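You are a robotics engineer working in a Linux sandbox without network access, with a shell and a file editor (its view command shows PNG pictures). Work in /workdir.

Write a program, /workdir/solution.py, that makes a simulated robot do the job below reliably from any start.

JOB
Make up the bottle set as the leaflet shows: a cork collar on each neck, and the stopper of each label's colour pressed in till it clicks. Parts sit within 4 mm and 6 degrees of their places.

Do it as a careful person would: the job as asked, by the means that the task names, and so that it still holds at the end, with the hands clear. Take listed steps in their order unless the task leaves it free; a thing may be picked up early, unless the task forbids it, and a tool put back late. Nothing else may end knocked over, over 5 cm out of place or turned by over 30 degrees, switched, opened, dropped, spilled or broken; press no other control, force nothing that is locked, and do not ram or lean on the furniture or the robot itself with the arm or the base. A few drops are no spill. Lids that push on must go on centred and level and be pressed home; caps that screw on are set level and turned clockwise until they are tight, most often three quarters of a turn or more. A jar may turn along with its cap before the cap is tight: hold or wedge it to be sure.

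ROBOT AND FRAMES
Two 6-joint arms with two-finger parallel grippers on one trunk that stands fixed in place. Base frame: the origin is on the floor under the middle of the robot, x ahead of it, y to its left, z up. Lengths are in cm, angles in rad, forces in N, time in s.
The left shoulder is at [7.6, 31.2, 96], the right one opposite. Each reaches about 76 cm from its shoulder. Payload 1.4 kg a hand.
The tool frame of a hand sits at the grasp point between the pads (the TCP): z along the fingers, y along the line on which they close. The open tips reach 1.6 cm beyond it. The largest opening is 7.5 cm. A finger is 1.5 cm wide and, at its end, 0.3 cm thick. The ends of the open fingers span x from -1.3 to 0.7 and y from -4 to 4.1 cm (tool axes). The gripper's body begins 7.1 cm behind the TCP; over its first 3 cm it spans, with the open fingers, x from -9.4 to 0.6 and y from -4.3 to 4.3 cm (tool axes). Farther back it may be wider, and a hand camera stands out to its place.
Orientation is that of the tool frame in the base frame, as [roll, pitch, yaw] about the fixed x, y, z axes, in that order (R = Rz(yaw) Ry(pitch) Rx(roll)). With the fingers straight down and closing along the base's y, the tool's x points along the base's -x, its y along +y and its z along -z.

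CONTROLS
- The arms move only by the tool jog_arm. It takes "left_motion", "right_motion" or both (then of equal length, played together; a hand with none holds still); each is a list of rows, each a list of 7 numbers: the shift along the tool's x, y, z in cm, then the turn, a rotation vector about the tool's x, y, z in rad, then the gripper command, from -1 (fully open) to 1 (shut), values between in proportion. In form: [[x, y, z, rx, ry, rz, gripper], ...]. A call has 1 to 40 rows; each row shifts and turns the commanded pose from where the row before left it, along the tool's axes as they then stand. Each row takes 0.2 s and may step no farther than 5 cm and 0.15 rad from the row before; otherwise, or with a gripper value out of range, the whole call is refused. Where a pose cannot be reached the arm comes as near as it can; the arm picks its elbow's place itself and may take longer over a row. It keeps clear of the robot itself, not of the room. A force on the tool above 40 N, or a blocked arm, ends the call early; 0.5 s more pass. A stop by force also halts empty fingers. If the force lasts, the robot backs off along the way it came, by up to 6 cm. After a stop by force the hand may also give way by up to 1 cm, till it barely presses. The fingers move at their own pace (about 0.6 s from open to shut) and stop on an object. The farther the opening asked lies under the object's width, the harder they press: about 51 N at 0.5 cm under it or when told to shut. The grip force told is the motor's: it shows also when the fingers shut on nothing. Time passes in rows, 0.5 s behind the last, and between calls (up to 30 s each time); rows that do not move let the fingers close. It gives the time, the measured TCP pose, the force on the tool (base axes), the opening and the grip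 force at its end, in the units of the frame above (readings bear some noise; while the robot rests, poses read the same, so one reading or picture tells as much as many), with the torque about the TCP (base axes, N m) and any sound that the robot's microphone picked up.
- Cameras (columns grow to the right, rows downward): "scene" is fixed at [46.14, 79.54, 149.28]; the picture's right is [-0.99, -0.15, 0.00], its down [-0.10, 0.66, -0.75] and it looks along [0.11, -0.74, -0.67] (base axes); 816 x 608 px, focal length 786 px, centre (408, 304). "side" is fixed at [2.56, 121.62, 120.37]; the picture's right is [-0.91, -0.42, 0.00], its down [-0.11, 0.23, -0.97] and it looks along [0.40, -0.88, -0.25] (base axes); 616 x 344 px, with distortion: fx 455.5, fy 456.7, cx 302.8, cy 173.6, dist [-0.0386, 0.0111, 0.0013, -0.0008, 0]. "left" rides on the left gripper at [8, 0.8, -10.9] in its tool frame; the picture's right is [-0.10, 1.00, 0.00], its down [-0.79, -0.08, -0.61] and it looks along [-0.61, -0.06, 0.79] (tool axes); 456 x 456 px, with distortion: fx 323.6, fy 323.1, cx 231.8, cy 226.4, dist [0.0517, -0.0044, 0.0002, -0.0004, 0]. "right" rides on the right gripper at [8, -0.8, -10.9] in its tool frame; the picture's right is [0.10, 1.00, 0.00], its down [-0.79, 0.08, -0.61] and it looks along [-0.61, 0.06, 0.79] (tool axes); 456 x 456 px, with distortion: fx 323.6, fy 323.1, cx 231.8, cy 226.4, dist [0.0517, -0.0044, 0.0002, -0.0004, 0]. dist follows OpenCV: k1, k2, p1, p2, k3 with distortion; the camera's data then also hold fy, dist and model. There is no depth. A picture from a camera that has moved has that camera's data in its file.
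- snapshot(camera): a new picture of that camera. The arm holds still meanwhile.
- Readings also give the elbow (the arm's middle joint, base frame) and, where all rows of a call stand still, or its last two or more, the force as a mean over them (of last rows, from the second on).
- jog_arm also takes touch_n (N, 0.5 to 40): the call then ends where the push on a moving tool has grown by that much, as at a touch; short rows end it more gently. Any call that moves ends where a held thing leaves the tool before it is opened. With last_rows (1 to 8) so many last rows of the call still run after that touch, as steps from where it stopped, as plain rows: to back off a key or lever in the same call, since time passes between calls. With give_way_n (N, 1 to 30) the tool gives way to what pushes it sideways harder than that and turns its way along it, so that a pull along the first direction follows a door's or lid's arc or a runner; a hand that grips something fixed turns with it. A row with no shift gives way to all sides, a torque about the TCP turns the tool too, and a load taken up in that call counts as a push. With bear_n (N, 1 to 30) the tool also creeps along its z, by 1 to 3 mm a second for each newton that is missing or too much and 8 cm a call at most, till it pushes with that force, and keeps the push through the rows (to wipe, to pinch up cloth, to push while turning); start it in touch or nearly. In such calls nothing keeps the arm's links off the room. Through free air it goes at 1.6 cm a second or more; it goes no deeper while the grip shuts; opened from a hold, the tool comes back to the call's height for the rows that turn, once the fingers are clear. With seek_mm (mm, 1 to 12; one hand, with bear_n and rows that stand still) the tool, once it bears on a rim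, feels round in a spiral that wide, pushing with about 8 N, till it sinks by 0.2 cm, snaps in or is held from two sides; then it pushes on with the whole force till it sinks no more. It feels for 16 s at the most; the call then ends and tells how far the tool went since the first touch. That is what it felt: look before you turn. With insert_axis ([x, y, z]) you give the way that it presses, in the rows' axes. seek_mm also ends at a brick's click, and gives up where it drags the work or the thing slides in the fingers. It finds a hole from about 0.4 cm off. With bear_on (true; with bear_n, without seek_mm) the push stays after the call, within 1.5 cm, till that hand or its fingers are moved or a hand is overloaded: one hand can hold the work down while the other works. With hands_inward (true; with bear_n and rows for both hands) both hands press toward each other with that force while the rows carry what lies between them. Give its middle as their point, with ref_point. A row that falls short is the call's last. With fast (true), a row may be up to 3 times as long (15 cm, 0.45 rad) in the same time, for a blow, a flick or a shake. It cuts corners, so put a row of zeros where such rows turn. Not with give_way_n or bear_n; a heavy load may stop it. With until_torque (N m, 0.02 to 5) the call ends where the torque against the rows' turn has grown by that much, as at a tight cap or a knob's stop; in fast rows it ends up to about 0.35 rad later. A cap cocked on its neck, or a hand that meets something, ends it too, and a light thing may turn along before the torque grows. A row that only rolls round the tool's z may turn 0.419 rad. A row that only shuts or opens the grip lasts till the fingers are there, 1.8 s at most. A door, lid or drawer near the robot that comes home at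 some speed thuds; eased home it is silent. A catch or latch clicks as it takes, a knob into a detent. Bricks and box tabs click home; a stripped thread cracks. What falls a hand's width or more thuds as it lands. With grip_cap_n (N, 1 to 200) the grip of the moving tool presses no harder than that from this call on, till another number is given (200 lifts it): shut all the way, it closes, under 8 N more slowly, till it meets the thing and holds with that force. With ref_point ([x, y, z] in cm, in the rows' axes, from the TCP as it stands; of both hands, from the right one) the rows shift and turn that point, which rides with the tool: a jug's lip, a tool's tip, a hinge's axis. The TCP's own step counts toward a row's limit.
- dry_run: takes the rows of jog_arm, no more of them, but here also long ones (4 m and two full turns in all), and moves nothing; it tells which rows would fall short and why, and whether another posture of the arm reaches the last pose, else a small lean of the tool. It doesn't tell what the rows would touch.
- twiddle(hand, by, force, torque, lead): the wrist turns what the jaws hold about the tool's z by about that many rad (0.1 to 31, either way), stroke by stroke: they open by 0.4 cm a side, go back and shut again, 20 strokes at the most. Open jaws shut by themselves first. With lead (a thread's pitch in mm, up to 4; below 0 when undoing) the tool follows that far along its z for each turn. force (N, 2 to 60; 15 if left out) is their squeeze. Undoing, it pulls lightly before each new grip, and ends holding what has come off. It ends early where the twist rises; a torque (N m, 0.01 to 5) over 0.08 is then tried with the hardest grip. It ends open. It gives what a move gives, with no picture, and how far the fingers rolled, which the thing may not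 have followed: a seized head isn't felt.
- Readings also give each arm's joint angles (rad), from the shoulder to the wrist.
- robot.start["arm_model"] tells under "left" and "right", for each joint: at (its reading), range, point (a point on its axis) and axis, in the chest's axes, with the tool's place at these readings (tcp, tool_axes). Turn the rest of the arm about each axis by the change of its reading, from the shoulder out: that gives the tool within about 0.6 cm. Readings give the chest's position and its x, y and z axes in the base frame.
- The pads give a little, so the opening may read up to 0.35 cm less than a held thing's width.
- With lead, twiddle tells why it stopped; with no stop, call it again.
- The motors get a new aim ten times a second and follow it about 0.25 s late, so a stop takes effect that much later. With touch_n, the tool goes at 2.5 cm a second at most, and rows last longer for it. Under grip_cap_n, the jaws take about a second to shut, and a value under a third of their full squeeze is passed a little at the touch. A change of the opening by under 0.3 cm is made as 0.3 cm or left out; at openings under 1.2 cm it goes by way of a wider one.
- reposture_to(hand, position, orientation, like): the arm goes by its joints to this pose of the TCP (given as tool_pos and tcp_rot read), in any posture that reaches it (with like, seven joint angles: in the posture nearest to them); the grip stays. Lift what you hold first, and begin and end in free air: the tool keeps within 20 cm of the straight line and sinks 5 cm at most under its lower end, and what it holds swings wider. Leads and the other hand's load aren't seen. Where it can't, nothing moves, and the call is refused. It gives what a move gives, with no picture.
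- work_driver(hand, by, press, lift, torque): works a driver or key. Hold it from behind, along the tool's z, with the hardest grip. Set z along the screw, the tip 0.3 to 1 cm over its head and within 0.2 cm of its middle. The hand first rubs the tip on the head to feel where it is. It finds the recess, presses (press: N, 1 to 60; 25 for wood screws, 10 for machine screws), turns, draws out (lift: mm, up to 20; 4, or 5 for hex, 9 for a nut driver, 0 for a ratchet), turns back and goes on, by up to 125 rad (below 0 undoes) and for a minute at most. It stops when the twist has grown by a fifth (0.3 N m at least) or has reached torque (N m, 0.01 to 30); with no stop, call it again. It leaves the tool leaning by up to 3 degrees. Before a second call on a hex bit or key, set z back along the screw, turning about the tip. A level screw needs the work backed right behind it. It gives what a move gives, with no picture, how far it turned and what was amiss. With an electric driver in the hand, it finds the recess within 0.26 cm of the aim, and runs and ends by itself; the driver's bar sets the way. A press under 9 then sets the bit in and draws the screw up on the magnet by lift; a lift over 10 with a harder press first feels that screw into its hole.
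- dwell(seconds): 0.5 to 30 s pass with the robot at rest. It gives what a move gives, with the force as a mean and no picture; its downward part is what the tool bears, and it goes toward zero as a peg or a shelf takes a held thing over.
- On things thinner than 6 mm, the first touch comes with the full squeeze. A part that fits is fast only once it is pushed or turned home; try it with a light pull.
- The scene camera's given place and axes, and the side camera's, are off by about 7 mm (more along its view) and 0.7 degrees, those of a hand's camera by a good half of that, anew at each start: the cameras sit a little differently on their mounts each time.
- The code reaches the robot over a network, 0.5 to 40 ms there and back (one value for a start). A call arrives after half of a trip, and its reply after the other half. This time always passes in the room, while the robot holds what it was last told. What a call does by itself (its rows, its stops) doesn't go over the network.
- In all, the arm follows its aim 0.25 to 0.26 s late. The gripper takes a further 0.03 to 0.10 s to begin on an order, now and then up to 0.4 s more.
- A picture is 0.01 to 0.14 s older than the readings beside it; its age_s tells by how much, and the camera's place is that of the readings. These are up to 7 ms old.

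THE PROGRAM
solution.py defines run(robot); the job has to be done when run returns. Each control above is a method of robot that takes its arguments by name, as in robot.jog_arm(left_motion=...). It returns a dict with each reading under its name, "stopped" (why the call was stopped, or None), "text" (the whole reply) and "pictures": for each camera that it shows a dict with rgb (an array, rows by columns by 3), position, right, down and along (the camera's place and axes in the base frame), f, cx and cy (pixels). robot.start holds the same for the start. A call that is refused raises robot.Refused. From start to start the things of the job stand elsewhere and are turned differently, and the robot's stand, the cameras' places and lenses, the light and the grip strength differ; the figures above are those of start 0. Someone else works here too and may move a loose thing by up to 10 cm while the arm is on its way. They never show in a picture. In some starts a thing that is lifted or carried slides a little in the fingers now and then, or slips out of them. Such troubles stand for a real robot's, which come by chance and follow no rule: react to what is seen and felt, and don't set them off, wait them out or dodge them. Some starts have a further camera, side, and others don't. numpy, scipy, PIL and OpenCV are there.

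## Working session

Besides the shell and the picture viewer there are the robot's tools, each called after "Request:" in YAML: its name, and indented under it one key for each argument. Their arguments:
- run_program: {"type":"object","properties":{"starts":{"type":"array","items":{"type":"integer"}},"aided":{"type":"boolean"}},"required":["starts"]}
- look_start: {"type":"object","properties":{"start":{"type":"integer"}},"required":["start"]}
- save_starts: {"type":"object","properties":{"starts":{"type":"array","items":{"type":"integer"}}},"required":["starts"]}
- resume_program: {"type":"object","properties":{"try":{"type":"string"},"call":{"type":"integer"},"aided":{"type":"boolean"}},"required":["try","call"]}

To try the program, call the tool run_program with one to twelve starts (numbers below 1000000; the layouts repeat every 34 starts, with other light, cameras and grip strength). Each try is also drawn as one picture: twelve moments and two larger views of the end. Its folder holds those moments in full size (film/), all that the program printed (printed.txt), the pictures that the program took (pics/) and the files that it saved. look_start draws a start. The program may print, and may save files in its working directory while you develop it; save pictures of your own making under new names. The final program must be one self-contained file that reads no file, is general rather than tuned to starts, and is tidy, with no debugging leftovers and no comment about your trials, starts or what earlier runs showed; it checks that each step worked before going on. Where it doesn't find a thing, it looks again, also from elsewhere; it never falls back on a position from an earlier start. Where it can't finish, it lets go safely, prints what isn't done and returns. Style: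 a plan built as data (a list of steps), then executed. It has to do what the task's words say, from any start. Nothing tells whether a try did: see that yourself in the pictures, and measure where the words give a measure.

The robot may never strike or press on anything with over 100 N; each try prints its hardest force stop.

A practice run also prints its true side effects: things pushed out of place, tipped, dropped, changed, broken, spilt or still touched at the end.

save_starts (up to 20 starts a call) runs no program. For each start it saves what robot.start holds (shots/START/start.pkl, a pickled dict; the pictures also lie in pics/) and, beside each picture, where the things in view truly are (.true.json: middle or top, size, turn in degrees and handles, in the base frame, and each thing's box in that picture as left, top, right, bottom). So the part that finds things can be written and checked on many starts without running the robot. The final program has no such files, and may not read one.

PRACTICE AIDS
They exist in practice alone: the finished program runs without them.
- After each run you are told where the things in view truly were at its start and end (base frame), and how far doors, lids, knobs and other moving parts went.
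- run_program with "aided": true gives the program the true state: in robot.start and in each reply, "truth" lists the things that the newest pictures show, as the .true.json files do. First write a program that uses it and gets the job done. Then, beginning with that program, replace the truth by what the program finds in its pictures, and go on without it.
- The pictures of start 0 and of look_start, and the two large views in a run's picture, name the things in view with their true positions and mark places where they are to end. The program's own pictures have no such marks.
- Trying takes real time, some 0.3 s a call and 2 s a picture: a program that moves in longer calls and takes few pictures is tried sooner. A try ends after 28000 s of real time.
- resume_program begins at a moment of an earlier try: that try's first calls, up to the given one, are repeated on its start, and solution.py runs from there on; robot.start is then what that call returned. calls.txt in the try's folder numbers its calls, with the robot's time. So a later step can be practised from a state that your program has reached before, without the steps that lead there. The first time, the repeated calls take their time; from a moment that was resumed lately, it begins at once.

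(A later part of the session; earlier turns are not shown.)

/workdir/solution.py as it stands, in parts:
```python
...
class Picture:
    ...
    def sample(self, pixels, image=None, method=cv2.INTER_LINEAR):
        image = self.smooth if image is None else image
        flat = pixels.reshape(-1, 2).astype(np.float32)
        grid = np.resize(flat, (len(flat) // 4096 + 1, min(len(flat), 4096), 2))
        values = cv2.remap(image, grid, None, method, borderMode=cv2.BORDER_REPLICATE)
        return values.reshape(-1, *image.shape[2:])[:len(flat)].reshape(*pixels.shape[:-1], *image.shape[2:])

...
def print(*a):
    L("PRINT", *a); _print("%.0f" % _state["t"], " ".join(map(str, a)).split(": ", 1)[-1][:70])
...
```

Request:
run_program:
  starts: [116,125,126,127,129,130,131,133,134,135,136,137]
  aided: true

```text
start 116: the program ran to its end; ended at 566 s after 411 calls; force stops 0; side effects: none; picture: runs/037_start116/film.png
truly, at the start (base frame, cm): bottle stand middle [39.9, 9.4, 75.5], turned 107.0 degrees; green trial bottle middle [24.8, 26.9, 79.6], turned -171.0 degrees; cork neck collar middle [56.7, 2.3, 74.6], turned 18.0 degrees; brown trial bottle middle [34.7, 48.9, 79.6], turned -174.0 degrees; cork neck collar middle [43.1, -36.6, 74.6], turned 139.0 degrees; blue trial bottle middle [55.4, 19.2, 79.6], turned 150.0 degrees; cork neck collar middle [27.3, -4.3, 74.6], turned -61.0 degrees; clear trial bottle middle [37.4, 42.0, 79.6], turned 136.0 degrees; cork neck collar middle [69.0, -14.4, 74.6], turned 78.0 degrees; red trial stopper middle [36.5, -35.4, 75.7], turned 82.0 degrees; black trial stopper middle [63.9, -24.4, 75.7], turned 50.0 degrees; white trial stopper middle [40.8, -23.0, 75.7], turned 0.0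 degrees; yellow trial stopper middle [27.3, 4.0, 75.7], turned -55.0 degrees; stopper holder middle [40.0, -13.5, 75.2], turned -90.0 degrees; leaflet middle [75.3, 15.9, 87.3], turned -96.0 degrees
truly, at the end (base frame, cm): bottle stand middle [39.8, 9.4, 75.5], turned 107.0 degrees; green trial bottle middle [43.0, -1.6, 80.4], turned 115.0 degrees; cork neck collar middle [36.6, 20.2, 83.2], turned 44.0 degrees; brown trial bottle middle [40.9, 5.7, 80.4], turned 62.0 degrees; cork neck collar middle [43.0, -1.6, 83.2], turned -176.0 degrees; blue trial bottle middle [38.7, 13.0, 80.4], turned 108.0 degrees; cork neck collar middle [38.7, 12.9, 83.2], turned -12.0 degrees; clear trial bottle middle [36.5, 20.3, 80.4], turned 73.0 degrees; cork neck collar middle [40.8, 5.8, 83.2], turned 95.0 degrees; red trial stopper middle [43.0, -1.6, 85.8], turned 129.0 degrees; black trial stopper middle [40.9, 5.7, 85.8], turned 97.0 degrees; white trial stopper middle [38.7, 13.0, 85.8], turned 47.0 degrees; yellow trial stopper middle [36.5, 20.3, 85.8], turned 1.0 degrees; stopper holder middle [40.0, -13.5, 75.2], turned -90.0 degrees
end t=566 looks=81 cpu=84

start 125: the program ran to its end; ended at 597 s after 443 calls; force stops 0; side effects: none; picture: runs/037_start125/film.png
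truly, at the start (base frame, cm): bottle stand middle [29.5, 7.6, 75.5], turned 122.0 degrees; green trial bottle middle [21.3, 46.7, 79.6], turned 169.0 degrees; cork neck collar middle [49.2, -27.4, 74.6], turned -37.0 degrees; brown trial bottle middle [22.9, 32.4, 79.6], turned 65.0 degrees; cork neck collar middle [30.5, -29.0, 74.6], turned 151.0 degrees; blue trial bottle middle [45.2, 23.4, 79.6], turned -100.0 degrees; cork neck collar middle [22.4, -27.9, 74.6], turned 179.0 degrees; clear trial bottle middle [45.2, 32.4, 79.6], turned -136.0 degrees; cork neck collar middle [46.3, -6.1, 74.6], turned -144.0 degrees; red trial stopper middle [51.1, 4.4, 75.7], turned -80.0 degrees; black trial stopper middle [52.1, -38.2, 75.7], turned 44.0 degrees; white trial stopper middle [19.0, -18.3, 75.7], turned -10.0 degrees; yellow trial stopper middle [43.4, -38.8, 75.7], turned 136.0 degrees; stopper holder middle [35.0, -18.5, 75.2], turned -90.0 degrees
truly, at the end (base frame, cm): bottle stand middle [29.4, 7.6, 75.5], turned 121.0 degrees; green trial bottle middle [35.3, -2.1, 80.4], turned 35.0 degrees; cork neck collar middle [27.5, 10.8, 83.2], turned 25.0 degrees; brown trial bottle middle [31.3, 4.3, 80.4], turned 25.0 degrees; cork neck collar middle [35.3, -2.1, 83.2], turned 143.0 degrees; blue trial bottle middle [27.5, 10.7, 80.4], turned -149.0 degrees; cork neck collar middle [31.3, 4.4, 83.2], turned 110.0 degrees; clear trial bottle middle [23.5, 17.2, 80.4], turned -114.0 degrees; cork neck collar middle [23.5, 17.1, 83.2], turned -114.0 degrees; red trial stopper middle [35.3, -2.1, 85.8], turned -98.0 degrees; black trial stopper middle [31.3, 4.3, 85.8], turned 105.0 degrees; white trial stopper middle [27.5, 10.7, 85.8], turned -59.0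 degrees; yellow trial stopper middle [23.5, 17.2, 85.8], turned 168.0 degrees; stopper holder middle [35.0, -18.5, 75.2], turned -90.0 degrees
end t=597 looks=89 cpu=95

start 126: the program ran to its end; ended at 549 s after 403 calls; force stops 0; side effects: none; picture: runs/037_start126/film.png
truly, at the start (base frame, cm): bottle stand middle [43.1, 22.6, 75.5], turned -92.0 degrees; green trial bottle middle [27.8, 26.4, 79.6], turned 50.0 degrees; cork neck collar middle [28.0, -13.6, 74.6], turned 30.0 degrees; brown trial bottle middle [59.3, 16.9, 79.6], turned -82.0 degrees; cork neck collar middle [45.9, -16.7, 74.6], turned 110.0 degrees; blue trial bottle middle [53.8, 23.7, 79.6], turned 154.0 degrees; cork neck collar middle [29.2, 4.5, 74.6], turned 2.0 degrees; clear trial bottle middle [39.1, 44.4, 79.6], turned -132.0 degrees; cork neck collar middle [58.1, 3.1, 74.6], turned -163.0 degrees; red trial stopper middle [38.3, -30.6, 75.7], turned 119.0 degrees; black trial stopper middle [29.5, -21.5, 75.7], turned -171.0 degrees; white trial stopper middle [53.0, -14.4, 75.7], turned -16.0 degrees; yellow trial stopper middle [50.4, 2.9, 75.7], turned 0.0 degrees; stopper holder middle [40.0, -3.5, 75.2], turned -90.0 degrees
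truly, at the end (base frame, cm): bottle stand middle [43.1, 22.6, 75.5], turned -92.0 degrees; green trial bottle middle [43.5, 34.0, 80.4], turned 72.0 degrees; cork neck collar middle [42.9, 18.8, 83.2], turned 88.0 degrees; brown trial bottle middle [43.2, 26.4, 80.4], turned -133.0 degrees; cork neck collar middle [42.5, 11.2, 83.2], turned 134.0 degrees; blue trial bottle middle [42.9, 18.8, 80.4], turned 159.0 degrees; cork neck collar middle [43.6, 33.9, 83.2], turned 71.0 degrees; clear trial bottle middle [42.6, 11.3, 80.4], turned 177.0 degrees; cork neck collar middle [43.3, 26.4, 83.2], turned -165.0 degrees; red trial stopper middle [43.5, 34.0, 85.8], turned -143.0 degrees; black trial stopper middle [43.2, 26.4, 85.8], turned -115.0 degrees; white trial stopper middle [42.9, 18.8, 85.8], turned 22.0 degrees; yellow trial stopper middle [42.6, 11.3, 85.8], turned 57.0 degrees
196 the cork collar is not to be seen
end t=549 looks=84 cpu=90

start 127: the program ran to its end; ended at 508 s after 387 calls; force stops 0; side effects: none; picture: runs/037_start127/film.png
truly, at the start (base frame, cm): bottle stand middle [47.8, 17.6, 75.5], turned 96.0 degrees; green trial bottle middle [59.3, 41.6, 79.6], turned 36.0 degrees; cork neck collar middle [33.4, 1.5, 74.6], turned 147.0 degrees; brown trial bottle middle [58.8, 21.0, 79.6], turned -154.0 degrees; cork neck collar middle [60.7, -18.0, 74.6], turned 168.0 degrees; blue trial bottle middle [31.6, 20.7, 79.6], turned 7.0 degrees; cork neck collar middle [57.5, 3.5, 74.6], turned -15.0 degrees; clear trial bottle middle [31.9, 37.8, 79.6], turned 153.0 degrees; cork neck collar middle [54.9, -28.6, 74.6], turned -94.0 degrees; red trial stopper middle [44.4, -19.0, 75.7], turned -152.0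 degrees; black trial stopper middle [42.1, -31.8, 75.7], turned 128.0 degrees; white trial stopper middle [67.0, -26.1, 75.7], turned -101.0 degrees; yellow trial stopper middle [36.2, 13.4, 75.7], turned -105.0 degrees; stopper holder middle [45.0, -8.5, 75.2], turned -90.0 degrees
truly, at the end (base frame, cm): bottle stand middle [47.7, 17.6, 75.5], turned 96.0 degrees; green trial bottle middle [48.8, 6.2, 80.4], turned -1.0 degrees; cork neck collar middle [47.4, 21.4, 83.2], turned -178.0 degrees; brown trial bottle middle [48.2, 13.9, 80.4], turned 162.0 degrees; cork neck collar middle [48.2, 14.0, 83.2], turned -156.0 degrees; blue trial bottle middle [47.4, 21.5, 80.4], turned 43.0 degrees; cork neck collar middle [46.6, 29.0, 83.2], turned -30.0 degrees; clear trial bottle middle [46.5, 29.0, 80.4], turned 138.0 degrees; cork neck collar middle [48.8, 6.3, 83.2], turned -59.0 degrees; red trial stopper middle [48.8, 6.2, 85.8], turned -136.0 degrees; black trial stopper middle [48.2, 13.9, 85.8], turned 174.0 degrees; white trial stopper middle [47.4, 21.5, 85.8], turned -45.0 degrees; yellow trial stopper middle [46.5, 29.0, 85.8], turned -79.0 degrees; stopper holder middle [45.0, -8.5, 75.2], turned -90.0 degrees
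end t=508 looks=80 cpu=60

start 129: the program ran to its end; ended at 663 s after 472 calls; force stops 0; side effects: none; picture: runs/037_start129/film.png
truly, at the start (base frame, cm): bottle stand middle [57.1, -0.5, 75.5], turned -90.0 degrees; green trial bottle middle [65.7, 9.5, 79.6], turned 6.0 degrees; cork neck collar middle [42.1, -17.3, 74.6], turned 83.0 degrees; brown trial bottle middle [47.1, 9.5, 79.6], turned 99.0 degrees; cork neck collar middle [70.7, -49.4, 74.6], turned 140.0 degrees; blue trial bottle middle [45.3, 21.9, 79.6], turned -63.0 degrees; cork neck collar middle [44.0, -10.3, 74.6], turned -15.0 degrees; clear trial bottle middle [57.6, 32.0, 79.6], turned -65.0 degrees; cork neck collar middle [44.2, -37.3, 74.6], turned 16.0 degrees; red trial stopper middle [45.5, 2.4, 75.7], turned -164.0 degrees; black trial stopper middle [55.1, -37.3, 75.7], turned 83.0 degrees; white trial stopper middle [50.5, -46.8, 75.7], turned -152.0 degrees; yellow trial stopper middle [72.2, -3.2, 75.7], turned -1.0 degrees; stopper holder middle [55.0, -28.5, 75.2], turned -90.0 degrees
truly, at the end (base frame, cm): bottle stand middle [57.2, -0.5, 75.5], turned -90.0 degrees; green trial bottle middle [57.2, 10.9, 80.4], turned 16.0 degrees; cork neck collar middle [57.3, 3.2, 83.2], turned 103.0 degrees; brown trial bottle middle [57.2, 3.3, 80.4], turned 88.0 degrees; cork neck collar middle [57.3, -11.9, 83.2], turned 173.0 degrees; blue trial bottle middle [57.2, -4.3, 80.4], turned -82.0 degrees; cork neck collar middle [57.3, 10.8, 83.2], turned 16.0 degrees; clear trial bottle middle [57.2, -11.9, 80.4], turned -105.0 degrees; cork neck collar middle [57.3, -4.4, 83.2], turned 54.0 degrees; red trial stopper middle [57.2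, 10.9, 85.8], turned -154.0 degrees; black trial stopper middle [57.2, 3.3, 85.8], turned 124.0 degrees; white trial stopper middle [57.2, -4.3, 85.8], turned -32.0 degrees; yellow trial stopper middle [57.2, -11.9, 85.8], turned -128.0 degrees
512 the white stopper is not where it was
end t=663 looks=97 cpu=83

start 130: the program ran to its end; ended at 516 s after 393 calls; force stops 0; side effects: none; picture: runs/037_start130/film.png
truly, at the start (base frame, cm): bottle stand middle [38.1, 1.3, 75.5], turned -104.0 degrees; green trial bottle middle [50.9, 2.1, 79.6], turned -102.0 degrees; cork neck collar middle [35.5, -31.7, 74.6], turned -41.0 degrees; brown trial bottle middle [35.3, 22.6, 79.6], turned 20.0 degrees; cork neck collar middle [47.5, -47.9, 74.6], turned -80.0 degrees; blue trial bottle middle [52.1, 22.6, 79.6], turned 90.0 degrees; cork neck collar middle [35.1, -41.6, 74.6], turned -15.0 degrees; clear trial bottle middle [44.4, 34.2, 79.6], turned 168.0 degrees; cork neck collar middle [61.8, -14.7, 74.6], turned 98.0 degrees; red trial stopper middle [57.3, -41.3, 75.7], turned 14.0 degrees; black trial stopper middle [53.3, -9.9, 75.7], turned 141.0 degrees; white trial stopper middle [29.5, -18.9, 75.7], turned 140.0 degrees; yellow trial stopper middle [46.1, -31.1, 75.7], turned -77.0 degrees; stopper holder middle [45.0, -23.5, 75.2], turned -90.0 degrees
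truly, at the end (base frame, cm): bottle stand middle [38.1, 1.3, 75.5], turned -104.0 degrees; green trial bottle middle [40.7, 12.4, 80.4], turned -126.0 degrees; cork neck collar middle [39.0, 5.0, 83.2], turned 5.0 degrees; brown trial bottle middle [38.9, 5.0, 80.4], turned 25.0 degrees; cork neck collar middle [35.4, -9.9, 83.2], turned -23.0 degrees; blue trial bottle middle [37.2, -2.4, 80.4], turned 18.0 degrees; cork neck collar middle [37.2, -2.4, 83.2], turned 51.0 degrees; clear trial bottle middle [35.4, -9.9, 80.4], turned 114.0 degrees; cork neck collar middle [40.8, 12.5, 83.2], turned 134.0 degrees; red trial stopper middle [40.7, 12.4, 85.8], turned 81.0 degrees; black trial stopper middle [38.9, 5.0, 85.8], turned 157.0 degrees; white trial stopper middle [37.2, -2.4, 85.8], turned 165.0 degrees; yellow trial stopper middle [35.4, -9.9, 85.8], turned -41.0 degrees; stopper holder middle [45.0, -23.5, 75.2], turned -90.0 degrees
end t=516 looks=80 cpu=64

start 131: the program ran to its end; ended at 681 s after 457 calls; force stops 0; side effects: none; picture: runs/037_start131/film.png
truly, at the start (base frame, cm): bottle stand middle [37.3, 18.1, 75.5], turned -3.0 degrees; green trial bottle middle [33.7, 57.0, 79.6], turned -122.0 degrees; cork neck collar middle [22.4, -16.0, 74.6], turned 18.0 degrees; brown trial bottle middle [38.7, 30.7, 79.6], turned -153.0 degrees; cork neck collar middle [56.3, 1.4, 74.6], turned 42.0 degrees; blue trial bottle middle [32.7, 42.5, 79.6], turned -163.0 degrees; cork neck collar middle [34.5, -31.7, 74.6], turned -127.0 degrees; clear trial bottle middle [30.2, 31.1, 79.6], turned 71.0 degrees; cork neck collar middle [29.8, 1.2, 74.6], turned 16.0 degrees; red trial stopper middle [30.2, -25.0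, 75.7], turned 9.0 degrees; black trial stopper middle [60.8, -23.6, 75.7], turned 57.0 degrees; white trial stopper middle [20.0, -27.8, 75.7], turned -115.0 degrees; yellow trial stopper middle [61.5, -16.3, 75.7], turned 179.0 degrees; stopper holder middle [35.0, -8.5, 75.2], turned -90.0 degrees; leaflet middle [71.7, 17.3, 87.3], turned -87.0 degrees
truly, at the end (base frame, cm): bottle stand middle [37.3, 18.2, 75.5], turned -3.0 degrees; green trial bottle middle [25.9, 18.7, 80.4], turned -175.0 degrees; cork neck collar middle [41.0, 17.8, 83.2], turned -141.0 degrees; brown trial bottle middle [33.5, 18.4, 80.4], turned -177.0 degrees; cork neck collar middle [26.0, 18.7, 83.2], turned 41.0 degrees; blue trial bottle middle [41.0, 17.9, 80.4], turned 155.0 degrees; cork neck collar middle [48.6, 17.4, 83.2], turned -23.0 degrees; clear trial bottle middle [48.6, 17.5, 80.4], turned 97.0 degrees; cork neck collar middle [33.5, 18.4, 83.2], turned 53.0 degrees; red trial stopper middle [25.9, 18.7, 85.8], turned 21.0 degrees; black trial stopper middle [33.5, 18.4, 85.8], turned 104.0 degrees; white trial stopper middle [41.0, 17.9, 85.8], turned 63.0 degrees; yellow trial stopper middle [48.6, 17.5, 85.8], turned -146.0 degrees; stopper holder middle [35.0, -8.5, 75.2], turned -90.0 degrees
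end t=681 looks=95 cpu=124

start 133: the program ran to its end; ended at 646 s after 464 calls; force stops 0; side effects: none; picture: runs/037_start133/film.png
truly, at the start (base frame, cm): bottle stand middle [52.9, 7.3, 75.5], turned -179.0 degrees; green trial bottle middle [49.8, 30.4, 79.6], turned 144.0 degrees; cork neck collar middle [60.7, -35.1, 74.6], turned -37.0 degrees; brown trial bottle middle [37.0, 33.1, 79.6], turned 170.0 degrees; cork neck collar middle [62.0, -23.9, 74.6], turned -131.0 degrees; blue trial bottle middle [49.6, 48.2, 79.6], turned 118.0 degrees; cork neck collar middle [49.6, -20.7, 74.6], turned 166.0 degrees; clear trial bottle middle [54.1, 19.1, 79.6], turned 133.0 degrees; cork neck collar middle [50.5, -28.1, 74.6], turned 26.0 degrees; red trial stopper middle [40.6, -38.5, 75.7], turned 171.0 degrees; black trial stopper middle [41.9, 15.6, 75.7], turned -157.0 degrees; white trial stopper middle [34.1, -27.7, 75.7], turned 159.0 degrees; yellow trial stopper middle [58.1, -2.3, 75.7], turned 20.0 degrees; stopper holder middle [50.0, -13.5, 75.2], turned -90.0 degrees
truly, at the end (base frame, cm): bottle stand middle [52.9, 7.4, 75.5], turned -179.0 degrees; green trial bottle middle [64.3, 7.5, 80.4], turned 114.0 degrees; cork neck collar middle [41.4, 7.3, 83.2], turned 14.0 degrees; brown trial bottle middle [56.7, 7.3, 80.4], turned 141.0 degrees; cork neck collar middle [56.8, 7.3, 83.2], turned -99.0 degrees; blue trial bottle middle [49.1, 7.2, 80.4], turned 79.0 degrees; cork neck collar middle [64.4, 7.4, 83.2], turned 169.0 degrees; clear trial bottle middle [41.5, 7.3, 80.4], turned 114.0 degrees; cork neck collar middle [49.1, 7.2, 83.2], turned 66.0 degrees; red trial stopper middle [64.3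, 7.5, 85.8], turned -159.0 degrees; black trial stopper middle [56.7, 7.3, 85.8], turned -146.0 degrees; white trial stopper middle [49.1, 7.2, 85.8], turned 150.0 degrees; yellow trial stopper middle [41.5, 7.3, 85.8], turned 31.0 degrees
423 the red stopper is not to be seen
end t=646 looks=97 cpu=91

start 134: the program ran to its end; ended at 545 s after 417 calls; force stops 0; side effects: none; picture: runs/037_start134/film.png
truly, at the start (base frame, cm): bottle stand middle [52.4, 39.5, 75.5], turned 90.0 degrees; green trial bottle middle [40.3, 42.2, 79.6], turned -104.0 degrees; cork neck collar middle [30.0, 12.5, 74.6], turned -80.0 degrees; brown trial bottle middle [41.7, 29.8, 79.6], turned 80.0 degrees; cork neck collar middle [37.9, -27.9, 74.6], turned 30.0 degrees; blue trial bottle middle [41.1, 50.7, 79.6], turned 19.0 degrees; cork neck collar middle [29.6, -27.3, 74.6], turned -159.0 degrees; clear trial bottle middle [29.6, 22.0, 79.6], turned -115.0 degrees; cork neck collar middle [38.7, -16.5, 74.6], turned -53.0 degrees; red trial stopper middle [38.7, 7.7, 75.7], turned 60.0 degrees; black trial stopper middle [46.7, 18.6, 75.7], turned -82.0 degrees; white trial stopper middle [47.6, 4.5, 75.7], turned -125.0 degrees; yellow trial stopper middle [62.3, 5.4, 75.7], turned 4.0 degrees; stopper holder middle [40.0, -3.5, 75.2], turned -90.0 degrees; leaflet middle [73.7, 31.4, 87.3], turned -81.0 degrees
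truly, at the end (base frame, cm): bottle stand middle [52.5, 39.5, 75.5], turned 90.0 degrees; green trial bottle middle [52.3, 28.2, 80.4], turned -125.0 degrees; cork neck collar middle [52.6, 50.9, 83.2], turned 10.0 degrees; brown trial bottle middle [52.3, 35.7, 80.4], turned 81.0 degrees; cork neck collar middle [52.5, 28.2, 83.2], turned 81.0 degrees; blue trial bottle middle [52.4, 43.3, 80.4], turned -12.0 degrees; cork neck collar middle [52.4, 35.8, 83.2], turned -78.0 degrees; clear trial bottle middle [52.5, 50.9, 80.4], turned -24.0 degrees; cork neck collar middle [52.5, 43.2, 83.2], turned 17.0 degrees; red trial stopper middle [52.3, 28.2, 85.8], turned 90.0 degrees; black trial stopper middle [52.3, 35.7, 85.8], turned -62.0 degrees; white trial stopper middle [52.4, 43.3, 85.8], turned -76.0 degrees; yellow trial stopper middle [52.5, 50.9, 85.8], turned 54.0 degrees
316 the cork collar is not to be seen
end t=545 looks=86 cpu=62

start 135: the program ran to its end; ended at 508 s after 397 calls; force stops 0; side effects: none; picture: runs/037_start135/film.png
truly, at the start (base frame, cm): bottle stand middle [49.2, 12.4, 75.5], turned -85.0 degrees; green trial bottle middle [60.9, 16.4, 79.6], turned 108.0 degrees; cork neck collar middle [47.2, -25.9, 74.6], turned 177.0 degrees; brown trial bottle middle [36.6, 22.6, 79.6], turned 106.0 degrees; cork neck collar middle [31.4, -29.6, 74.6], turned -85.0 degrees; blue trial bottle middle [38.5, 30.4, 79.6], turned -87.0 degrees; cork neck collar middle [36.7, -19.4, 74.6], turned -143.0 degrees; clear trial bottle middle [45.1, 52.5, 79.6], turned 102.0 degrees; cork neck collar middle [27.5, -2.2, 74.6], turned -81.0 degrees; red trial stopper middle [40.4, 5.5, 75.7], turned -160.0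 degrees; black trial stopper middle [31.1, 6.1, 75.7], turned 117.0 degrees; white trial stopper middle [37.7, 15.9, 75.7], turned -22.0 degrees; yellow trial stopper middle [61.5, 8.5, 75.7], turned -70.0 degrees; stopper holder middle [45.0, -8.5, 75.2], turned -90.0 degrees
truly, at the end (base frame, cm): bottle stand middle [49.2, 12.4, 75.5], turned -85.0 degrees; green trial bottle middle [48.1, 23.7, 80.4], turned 124.0 degrees; cork neck collar middle [49.6, 8.7, 83.2], turned -148.0 degrees; brown trial bottle middle [48.9, 16.1, 80.4], turned 121.0 degrees; cork neck collar middle [50.2, 1.0, 83.2], turned -100.0 degrees; blue trial bottle middle [49.5, 8.6, 80.4], turned -72.0 degrees; cork neck collar middle [49.0, 16.0, 83.2], turned -107.0 degrees; clear trial bottle middle [50.3, 1.1, 80.4], turned 51.0 degrees; cork neck collar middle [48.2, 23.7, 83.2], turned -18.0 degrees; red trial stopper middle [48.1, 23.7, 85.8], turned -115.0 degrees; black trial stopper middle [48.9, 16.1, 85.8], turned 153.0 degrees; white trial stopper middle [49.5, 8.6, 85.8], turned -26.0 degrees; yellow trial stopper middle [50.3, 1.1, 85.8], turned -45.0 degrees; stopper holder middle [45.0, -8.5, 75.2], turned -90.0 degrees
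end t=508 looks=82 cpu=62

start 136: the program ran to its end; ended at 692 s after 516 calls; force stops 0; side effects: none; picture: runs/037_start136/film.png
truly, at the start (base frame, cm): bottle stand middle [56.3, 14.0, 75.5], turned -88.0 degrees; green trial bottle middle [66.7, 22.0, 79.6], turned 125.0 degrees; cork neck collar middle [55.6, -28.6, 74.6], turned 179.0 degrees; brown trial bottle middle [46.9, 16.1, 79.6], turned -170.0 degrees; cork neck collar middle [73.4, -11.8, 74.6], turned -84.0 degrees; blue trial bottle middle [61.5, 38.7, 79.6], turned -123.0 degrees; cork neck collar middle [49.2, -18.5, 74.6], turned 67.0 degrees; clear trial bottle middle [47.9, 25.0, 79.6], turned 96.0 degrees; cork neck collar middle [41.1, -24.0, 74.6], turned -106.0 degrees; red trial stopper middle [43.3, 8.3, 75.7], turned -38.0 degrees; black trial stopper middle [65.6, 12.9, 75.7], turned 120.0 degrees; white trial stopper middle [67.2, -25.4, 75.7], turned -17.0 degrees; yellow trial stopper middle [41.1, -13.4, 75.7], turned 167.0 degrees
truly, at the end (base frame, cm): bottle stand middle [56.3, 14.0, 75.5], turned -88.0 degrees; green trial bottle middle [56.0, 25.4, 80.4], turned 127.0 degrees; cork neck collar middle [56.9, 2.6, 83.2], turned -139.0 degrees; brown trial bottle middle [56.2, 17.8, 80.4], turned -148.0 degrees; cork neck collar middle [55.9, 25.3, 83.2], turned -23.0 degrees; blue trial bottle middle [56.5, 10.2, 80.4], turned -172.0 degrees; cork neck collar middle [56.3, 17.7, 83.2], turned 99.0 degrees; clear trial bottle middle [56.8, 2.5, 80.4], turned 78.0 degrees; cork neck collar middle [56.5, 10.2, 83.2], turned -44.0 degrees; red trial stopper middle [56.0, 25.4, 85.8], turned -16.0 degrees; black trial stopper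 middle [56.2, 17.8, 85.8], turned 112.0 degrees; white trial stopper middle [56.5, 10.2, 85.8], turned 25.0 degrees; yellow trial stopper middle [56.8, 2.5, 85.8], turned 160.0 degrees
348 the cork collar does not find its way in
end t=692 looks=106 cpu=82

start 137: the program ran to its end; ended at 684 s after 486 calls; force stops 0; side effects: none; picture: runs/037_start137/film.png
truly, at the start (base frame, cm): bottle stand middle [33.8, 9.8, 75.5], turned 18.0 degrees; green trial bottle middle [33.9, 25.6, 79.6], turned 107.0 degrees; cork neck collar middle [21.9, -7.6, 74.6], turned -136.0 degrees; brown trial bottle middle [38.6, -13.6, 79.6], turned 17.0 degrees; cork neck collar middle [50.9, -12.5, 74.6], turned 45.0 degrees; blue trial bottle middle [46.7, 23.5, 79.6], turned 109.0 degrees; cork neck collar middle [37.1, -43.6, 74.6], turned 96.0 degrees; clear trial bottle middle [27.2, 42.6, 79.6], turned 18.0 degrees; cork neck collar middle [46.1, -34.2, 74.6], turned 34.0 degrees; red trial stopper middle [55.2, -33.1, 75.7], turned 61.0 degrees; black trial stopper middle [28.7, -47.9, 75.7], turned 172.0 degrees; white trial stopper middle [32.7, -34.9, 75.7], turned 121.0 degrees; yellow trial stopper middle [54.2, -5.6, 75.7], turned -49.0 degrees; stopper holder middle [35.0, -23.5, 75.2], turned -90.0 degrees
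truly, at the end (base frame, cm): bottle stand middle [33.8, 9.9, 75.5], turned 18.0 degrees; green trial bottle middle [22.9, 6.3, 80.4], turned -112.0 degrees; cork neck collar middle [44.6, 13.4, 83.2], turned -99.0 degrees; brown trial bottle middle [30.2, 8.6, 80.4], turned 44.0 degrees; cork neck collar middle [37.4, 11.1, 83.2], turned 72.0 degrees; blue trial bottle middle [37.4, 11.1, 80.4], turned 114.0 degrees; cork neck collar middle [22.9, 6.4, 83.2], turned 156.0 degrees; clear trial bottle middle [44.6, 13.4, 80.4], turned -68.0 degrees; cork neck collar middle [30.2, 8.7, 83.2], turned 93.0 degrees; red trial stopper middle [22.9, 6.3, 85.8], turned 89.0 degrees; black trial stopper middle [30.2, 8.6, 85.8], turned -70.0 degrees; white trial stopper middle [37.4, 11.1, 85.8], turned -150.0 degrees; yellow trial stopper middle [44.6, 13.4, 85.8], turned -22.0 degrees; stopper holder middle [35.0, -23.5, 75.2], turned -90.0 degrees
173 the green bottle slipped from the left hand
end t=684 looks=94 cpu=96
```

```bash
cd /workdir; cp solution.py tmp/solution_dev11.py; ./build.sh; cat src/1_geometry.py; awk 'length>120' solution.py | wc -l; grep -n -i -E "open\(|pickle|truth|debug|trial|start [0-9]|TODO" solution.py; python3 -m pyflakes solution.py 2>&1 | head; python3 -c "
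import random; r=random.SystemRandom().sample(range(1000,1000000),12); print(r,[x%34 for x in r])"
```

```text
2102 solution.py
"""Makes up the bottle set: bottles into the stand, a collar on each neck, the stoppers pressed home.

One Gaussian belief holds the errors of both arms and all cameras together with the poses of the
things. Every picture refines it by fitting the outlines of the things to the edges that it shows.
Lengths are in cm, angles in rad, and poses are 4 x 4 matrices.
"""
import copy
import itertools
from dataclasses import dataclass, field, replace

import cv2
import numpy as np
from scipy.linalg import block_diag
from scipy.spatial import ConvexHull
from scipy.spatial.transform import Rotation

# ------------------------------------------------------------------ geometry

X, Y, Z = np.eye(3)
TABLE_HEIGHT = 74.0
SIDES = {"left": 1, "right": -1}
JOINT_LOW = np.array([-2.583, -1.536, 0.035, -1.536, 0.035, -2.059])
JOINT_HIGH = np.array([3.019, 2.059, 3.054, 1.536, 3.107, 2.059])
FINGERS_DOWN = np.diag([-1.0, 1.0, -1.0])
HALF_TURN = np.diag([-1.0, -1.0, 1.0, 1.0])
FULL_OPENING = 7.5


class Setback(Exception):
    """A step did not work out; the message says how."""


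class Obstruction(Setback):
    """An arm could not go the way that was chosen for it."""


class Misfit(Obstruction):
    """A part does not go where it should, and had better be taken anew."""


class DeadEnd(Setback):
    """As things stand, trying again would not help."""


def turn(vector):
    return cv2.Rodrigues(np.asarray(vector, float))[0]


def turn_vector(rotation):
    return Rotation.from_matrix(rotation).as_rotvec()


def pose(position=(0, 0, 0), rotation=np.eye(3)):
    matrix = np.eye(4)
    matrix[:3, :3], matrix[:3, 3] = rotation, position
    return matrix


def inverse(matrix):
    return pose(-matrix[:3, 3] @ matrix[:3, :3], matrix[:3, :3].T)


def carry(matrix, points):
    return np.asarray(points) @ matrix[:3, :3].T + matrix[:3, 3]


def shifted(matrix, shift):
    return pose(matrix[:3, 3] + shift, matrix[:3, :3])


def length(vectors):
    return np.linalg.norm(vectors, axis=-1)


def unit(vectors):
    return vectors / (length(vectors)[..., None] + 1e-12)


def skew(v):
    return np.array([[0, -v[2], v[1]], [v[2], 0, -v[0]], [-v[1], v[0], 0]])


def twists(point, axes):
    """Motions about the origin for shifts along three axes, then turns about them through a point."""
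    return np.block([[axes, skew(point) @ axes], [np.zeros((3, 3)), axes]])


def twists_at(point, motions):
    """Restates motions about the origin as the shift of a point and the turn about it."""
    return np.vstack([motions[:3] - skew(point) @ motions[3:], motions[3:]])


def tool_rotation(heading, pitch):
    """Fingers down, then raised by the pitch toward the heading."""
    return turn(Z * heading) @ turn(-Y * pitch) @ FINGERS_DOWN


def arm_root(side):
    return np.array([6.0, 30.0 * side, 92.0])


def forward(side, joints):
    """The tool's pose, and a point and the direction of each joint's axis."""
    axes = (-side * Z, Y, Y, Y, side * Z, -side * X)
    links = ((2, 0, 4), (0, 0, 26.4), (24.5, 0, 6), (7.4, 0, 0), (3.5, 0, 0), (13.13, 0, -4.4))
    angles = joints - np.array([0, 0, 1, 0, 1, 0]) * np.pi / 2
    position, rotation, points, directions = arm_root(side), np.eye(3), [], []
    for axis, link, angle in zip(axes, links, angles):
        points.append(position)
        directions.append(rotation @ axis)
        rotation = rotation @ turn(axis * angle)
        position = position + rotation @ link
    return pose(position, rotation @ turn(Y * np.pi / 2)), np.array(points), np.array(directions)


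def backward(side, tool):
    """The joint angles for a tool pose; a stretched arm where it is a little too short, and None beyond that."""
    wrist = carry(tool, (-4.4, 0, -16.63)) - arm_root(side) - 4 * Z
    swing = np.arctan2(wrist[1], wrist[0])
    local = turn(-Z * swing) @ tool[:3, :3]
    pitch, yaw = np.arctan2(-local[2, 2], local[0, 2]), np.arcsin(np.clip(local[1, 2], -1, 1))
    out, up = np.hypot(*wrist[:2]) - 2 - 7.4 * np.cos(pitch), wrist[2] + 7.4 * np.sin(pitch)
    upper, fore = 26.4, np.hypot(24.5, 6)
    cosine = (out ** 2 + up ** 2 - upper ** 2 - fore ** 2) / (2 * upper * fore)
    if not -1 < cosine < 1.06:
        return None
    bend = np.arccos(min(cosine, 0.997))
    shoulder = np.arctan2(out, up) - np.arctan2(fore * np.sin(bend), upper + fore * np.cos(bend))
    elbow = bend + np.arctan2(6, 24.5)
    rest = (turn(Y * pitch) @ turn(Z * yaw)).T @ local[:, 1]
    return np.array([-side * swing, shoulder, elbow, pitch - shoulder - elbow + np.pi / 2,
                     np.pi / 2 + side * yaw, -side * np.arctan2(rest[2], rest[1])])


def joint_margin(joints):
    return min((joints - JOINT_LOW).min(), (JOINT_HIGH - joints).min())


def gravity_torques(tool, points, directions):
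    """Rough torques (N m) of the links' weights about the joints."""
    masses = ((points[1:3].mean(0), 1.4), (points[2:4].mean(0), 1.0), (points[4], 0.45),
              (points[5], 0.4), (carry(tool, (-4, 0, -9)), 0.7))
    torques = np.zeros(6)
    for last, (centre, mass) in enumerate(masses, 2):
        lever = centre - points[:last]
        torques[:last] += 0.0981 * mass * (lever[:, 0] * directions[:last, 1] - lever[:, 1] * directions[:last, 0])
    return torques


0
871:    view, trial = copy.copy(picture), Thing(scratch, shape, paints=thing.paints)
872:    view.camera, trial.rivals = Frame(scratch, None, picture.camera.pose()), thing.rivals
875:    trial.attach(None, place, slack(shape, place, *((0.5, 0.12) if shape.walls else (1.0, 0.05))))
876:    others, shown = [blocker for blocker in blockers if not blocker.rides(thing)], [trial]
879:        shown[-1].attach(trial, inverse(thing.pose()) @ rider.pose(), np.zeros(6))
880:    trace = track(view, [trial], others + shown, least=0.2).get(trial)
881:    if trace is None or any(clashes(trial, other, view.camera.position()) for other in others):
884:    merit = trace.support * paint_match(view, trial, others + shown) * in_view
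885:    around = table_share(view, trial.middle(), shape.radius + 1.5, others + shown) if shape.walls else None
886:    if shape.needs_prop(trial.pose()):
887:        skin = carry(trial.pose(), shape.outline(X * 50)[0])
890:    return merit * (1 if around is None else min(1, around / 0.6)), trial.pose()
python3.13: No module named pyflakes
[695137, 424425, 699301, 240179, 296585, 638875, 510096, 536120, 20717, 433048, 896478, 911664] [7, 3, 23, 3, 3, 15, 28, 8, 11, 24, 0, 22]
```

```bash
cd /workdir; sed -i 's/\btrial\b/probe/g' src/5_finding.py; ./build.sh; grep -c probe solution.py; python3 -c "import solution"; md5sum solution.py; cp solution.py tmp/solution_clean1.py
```

```text
2102 solution.py
12
a27d61643d58040c58429502d8d9fc8d  solution.py
```

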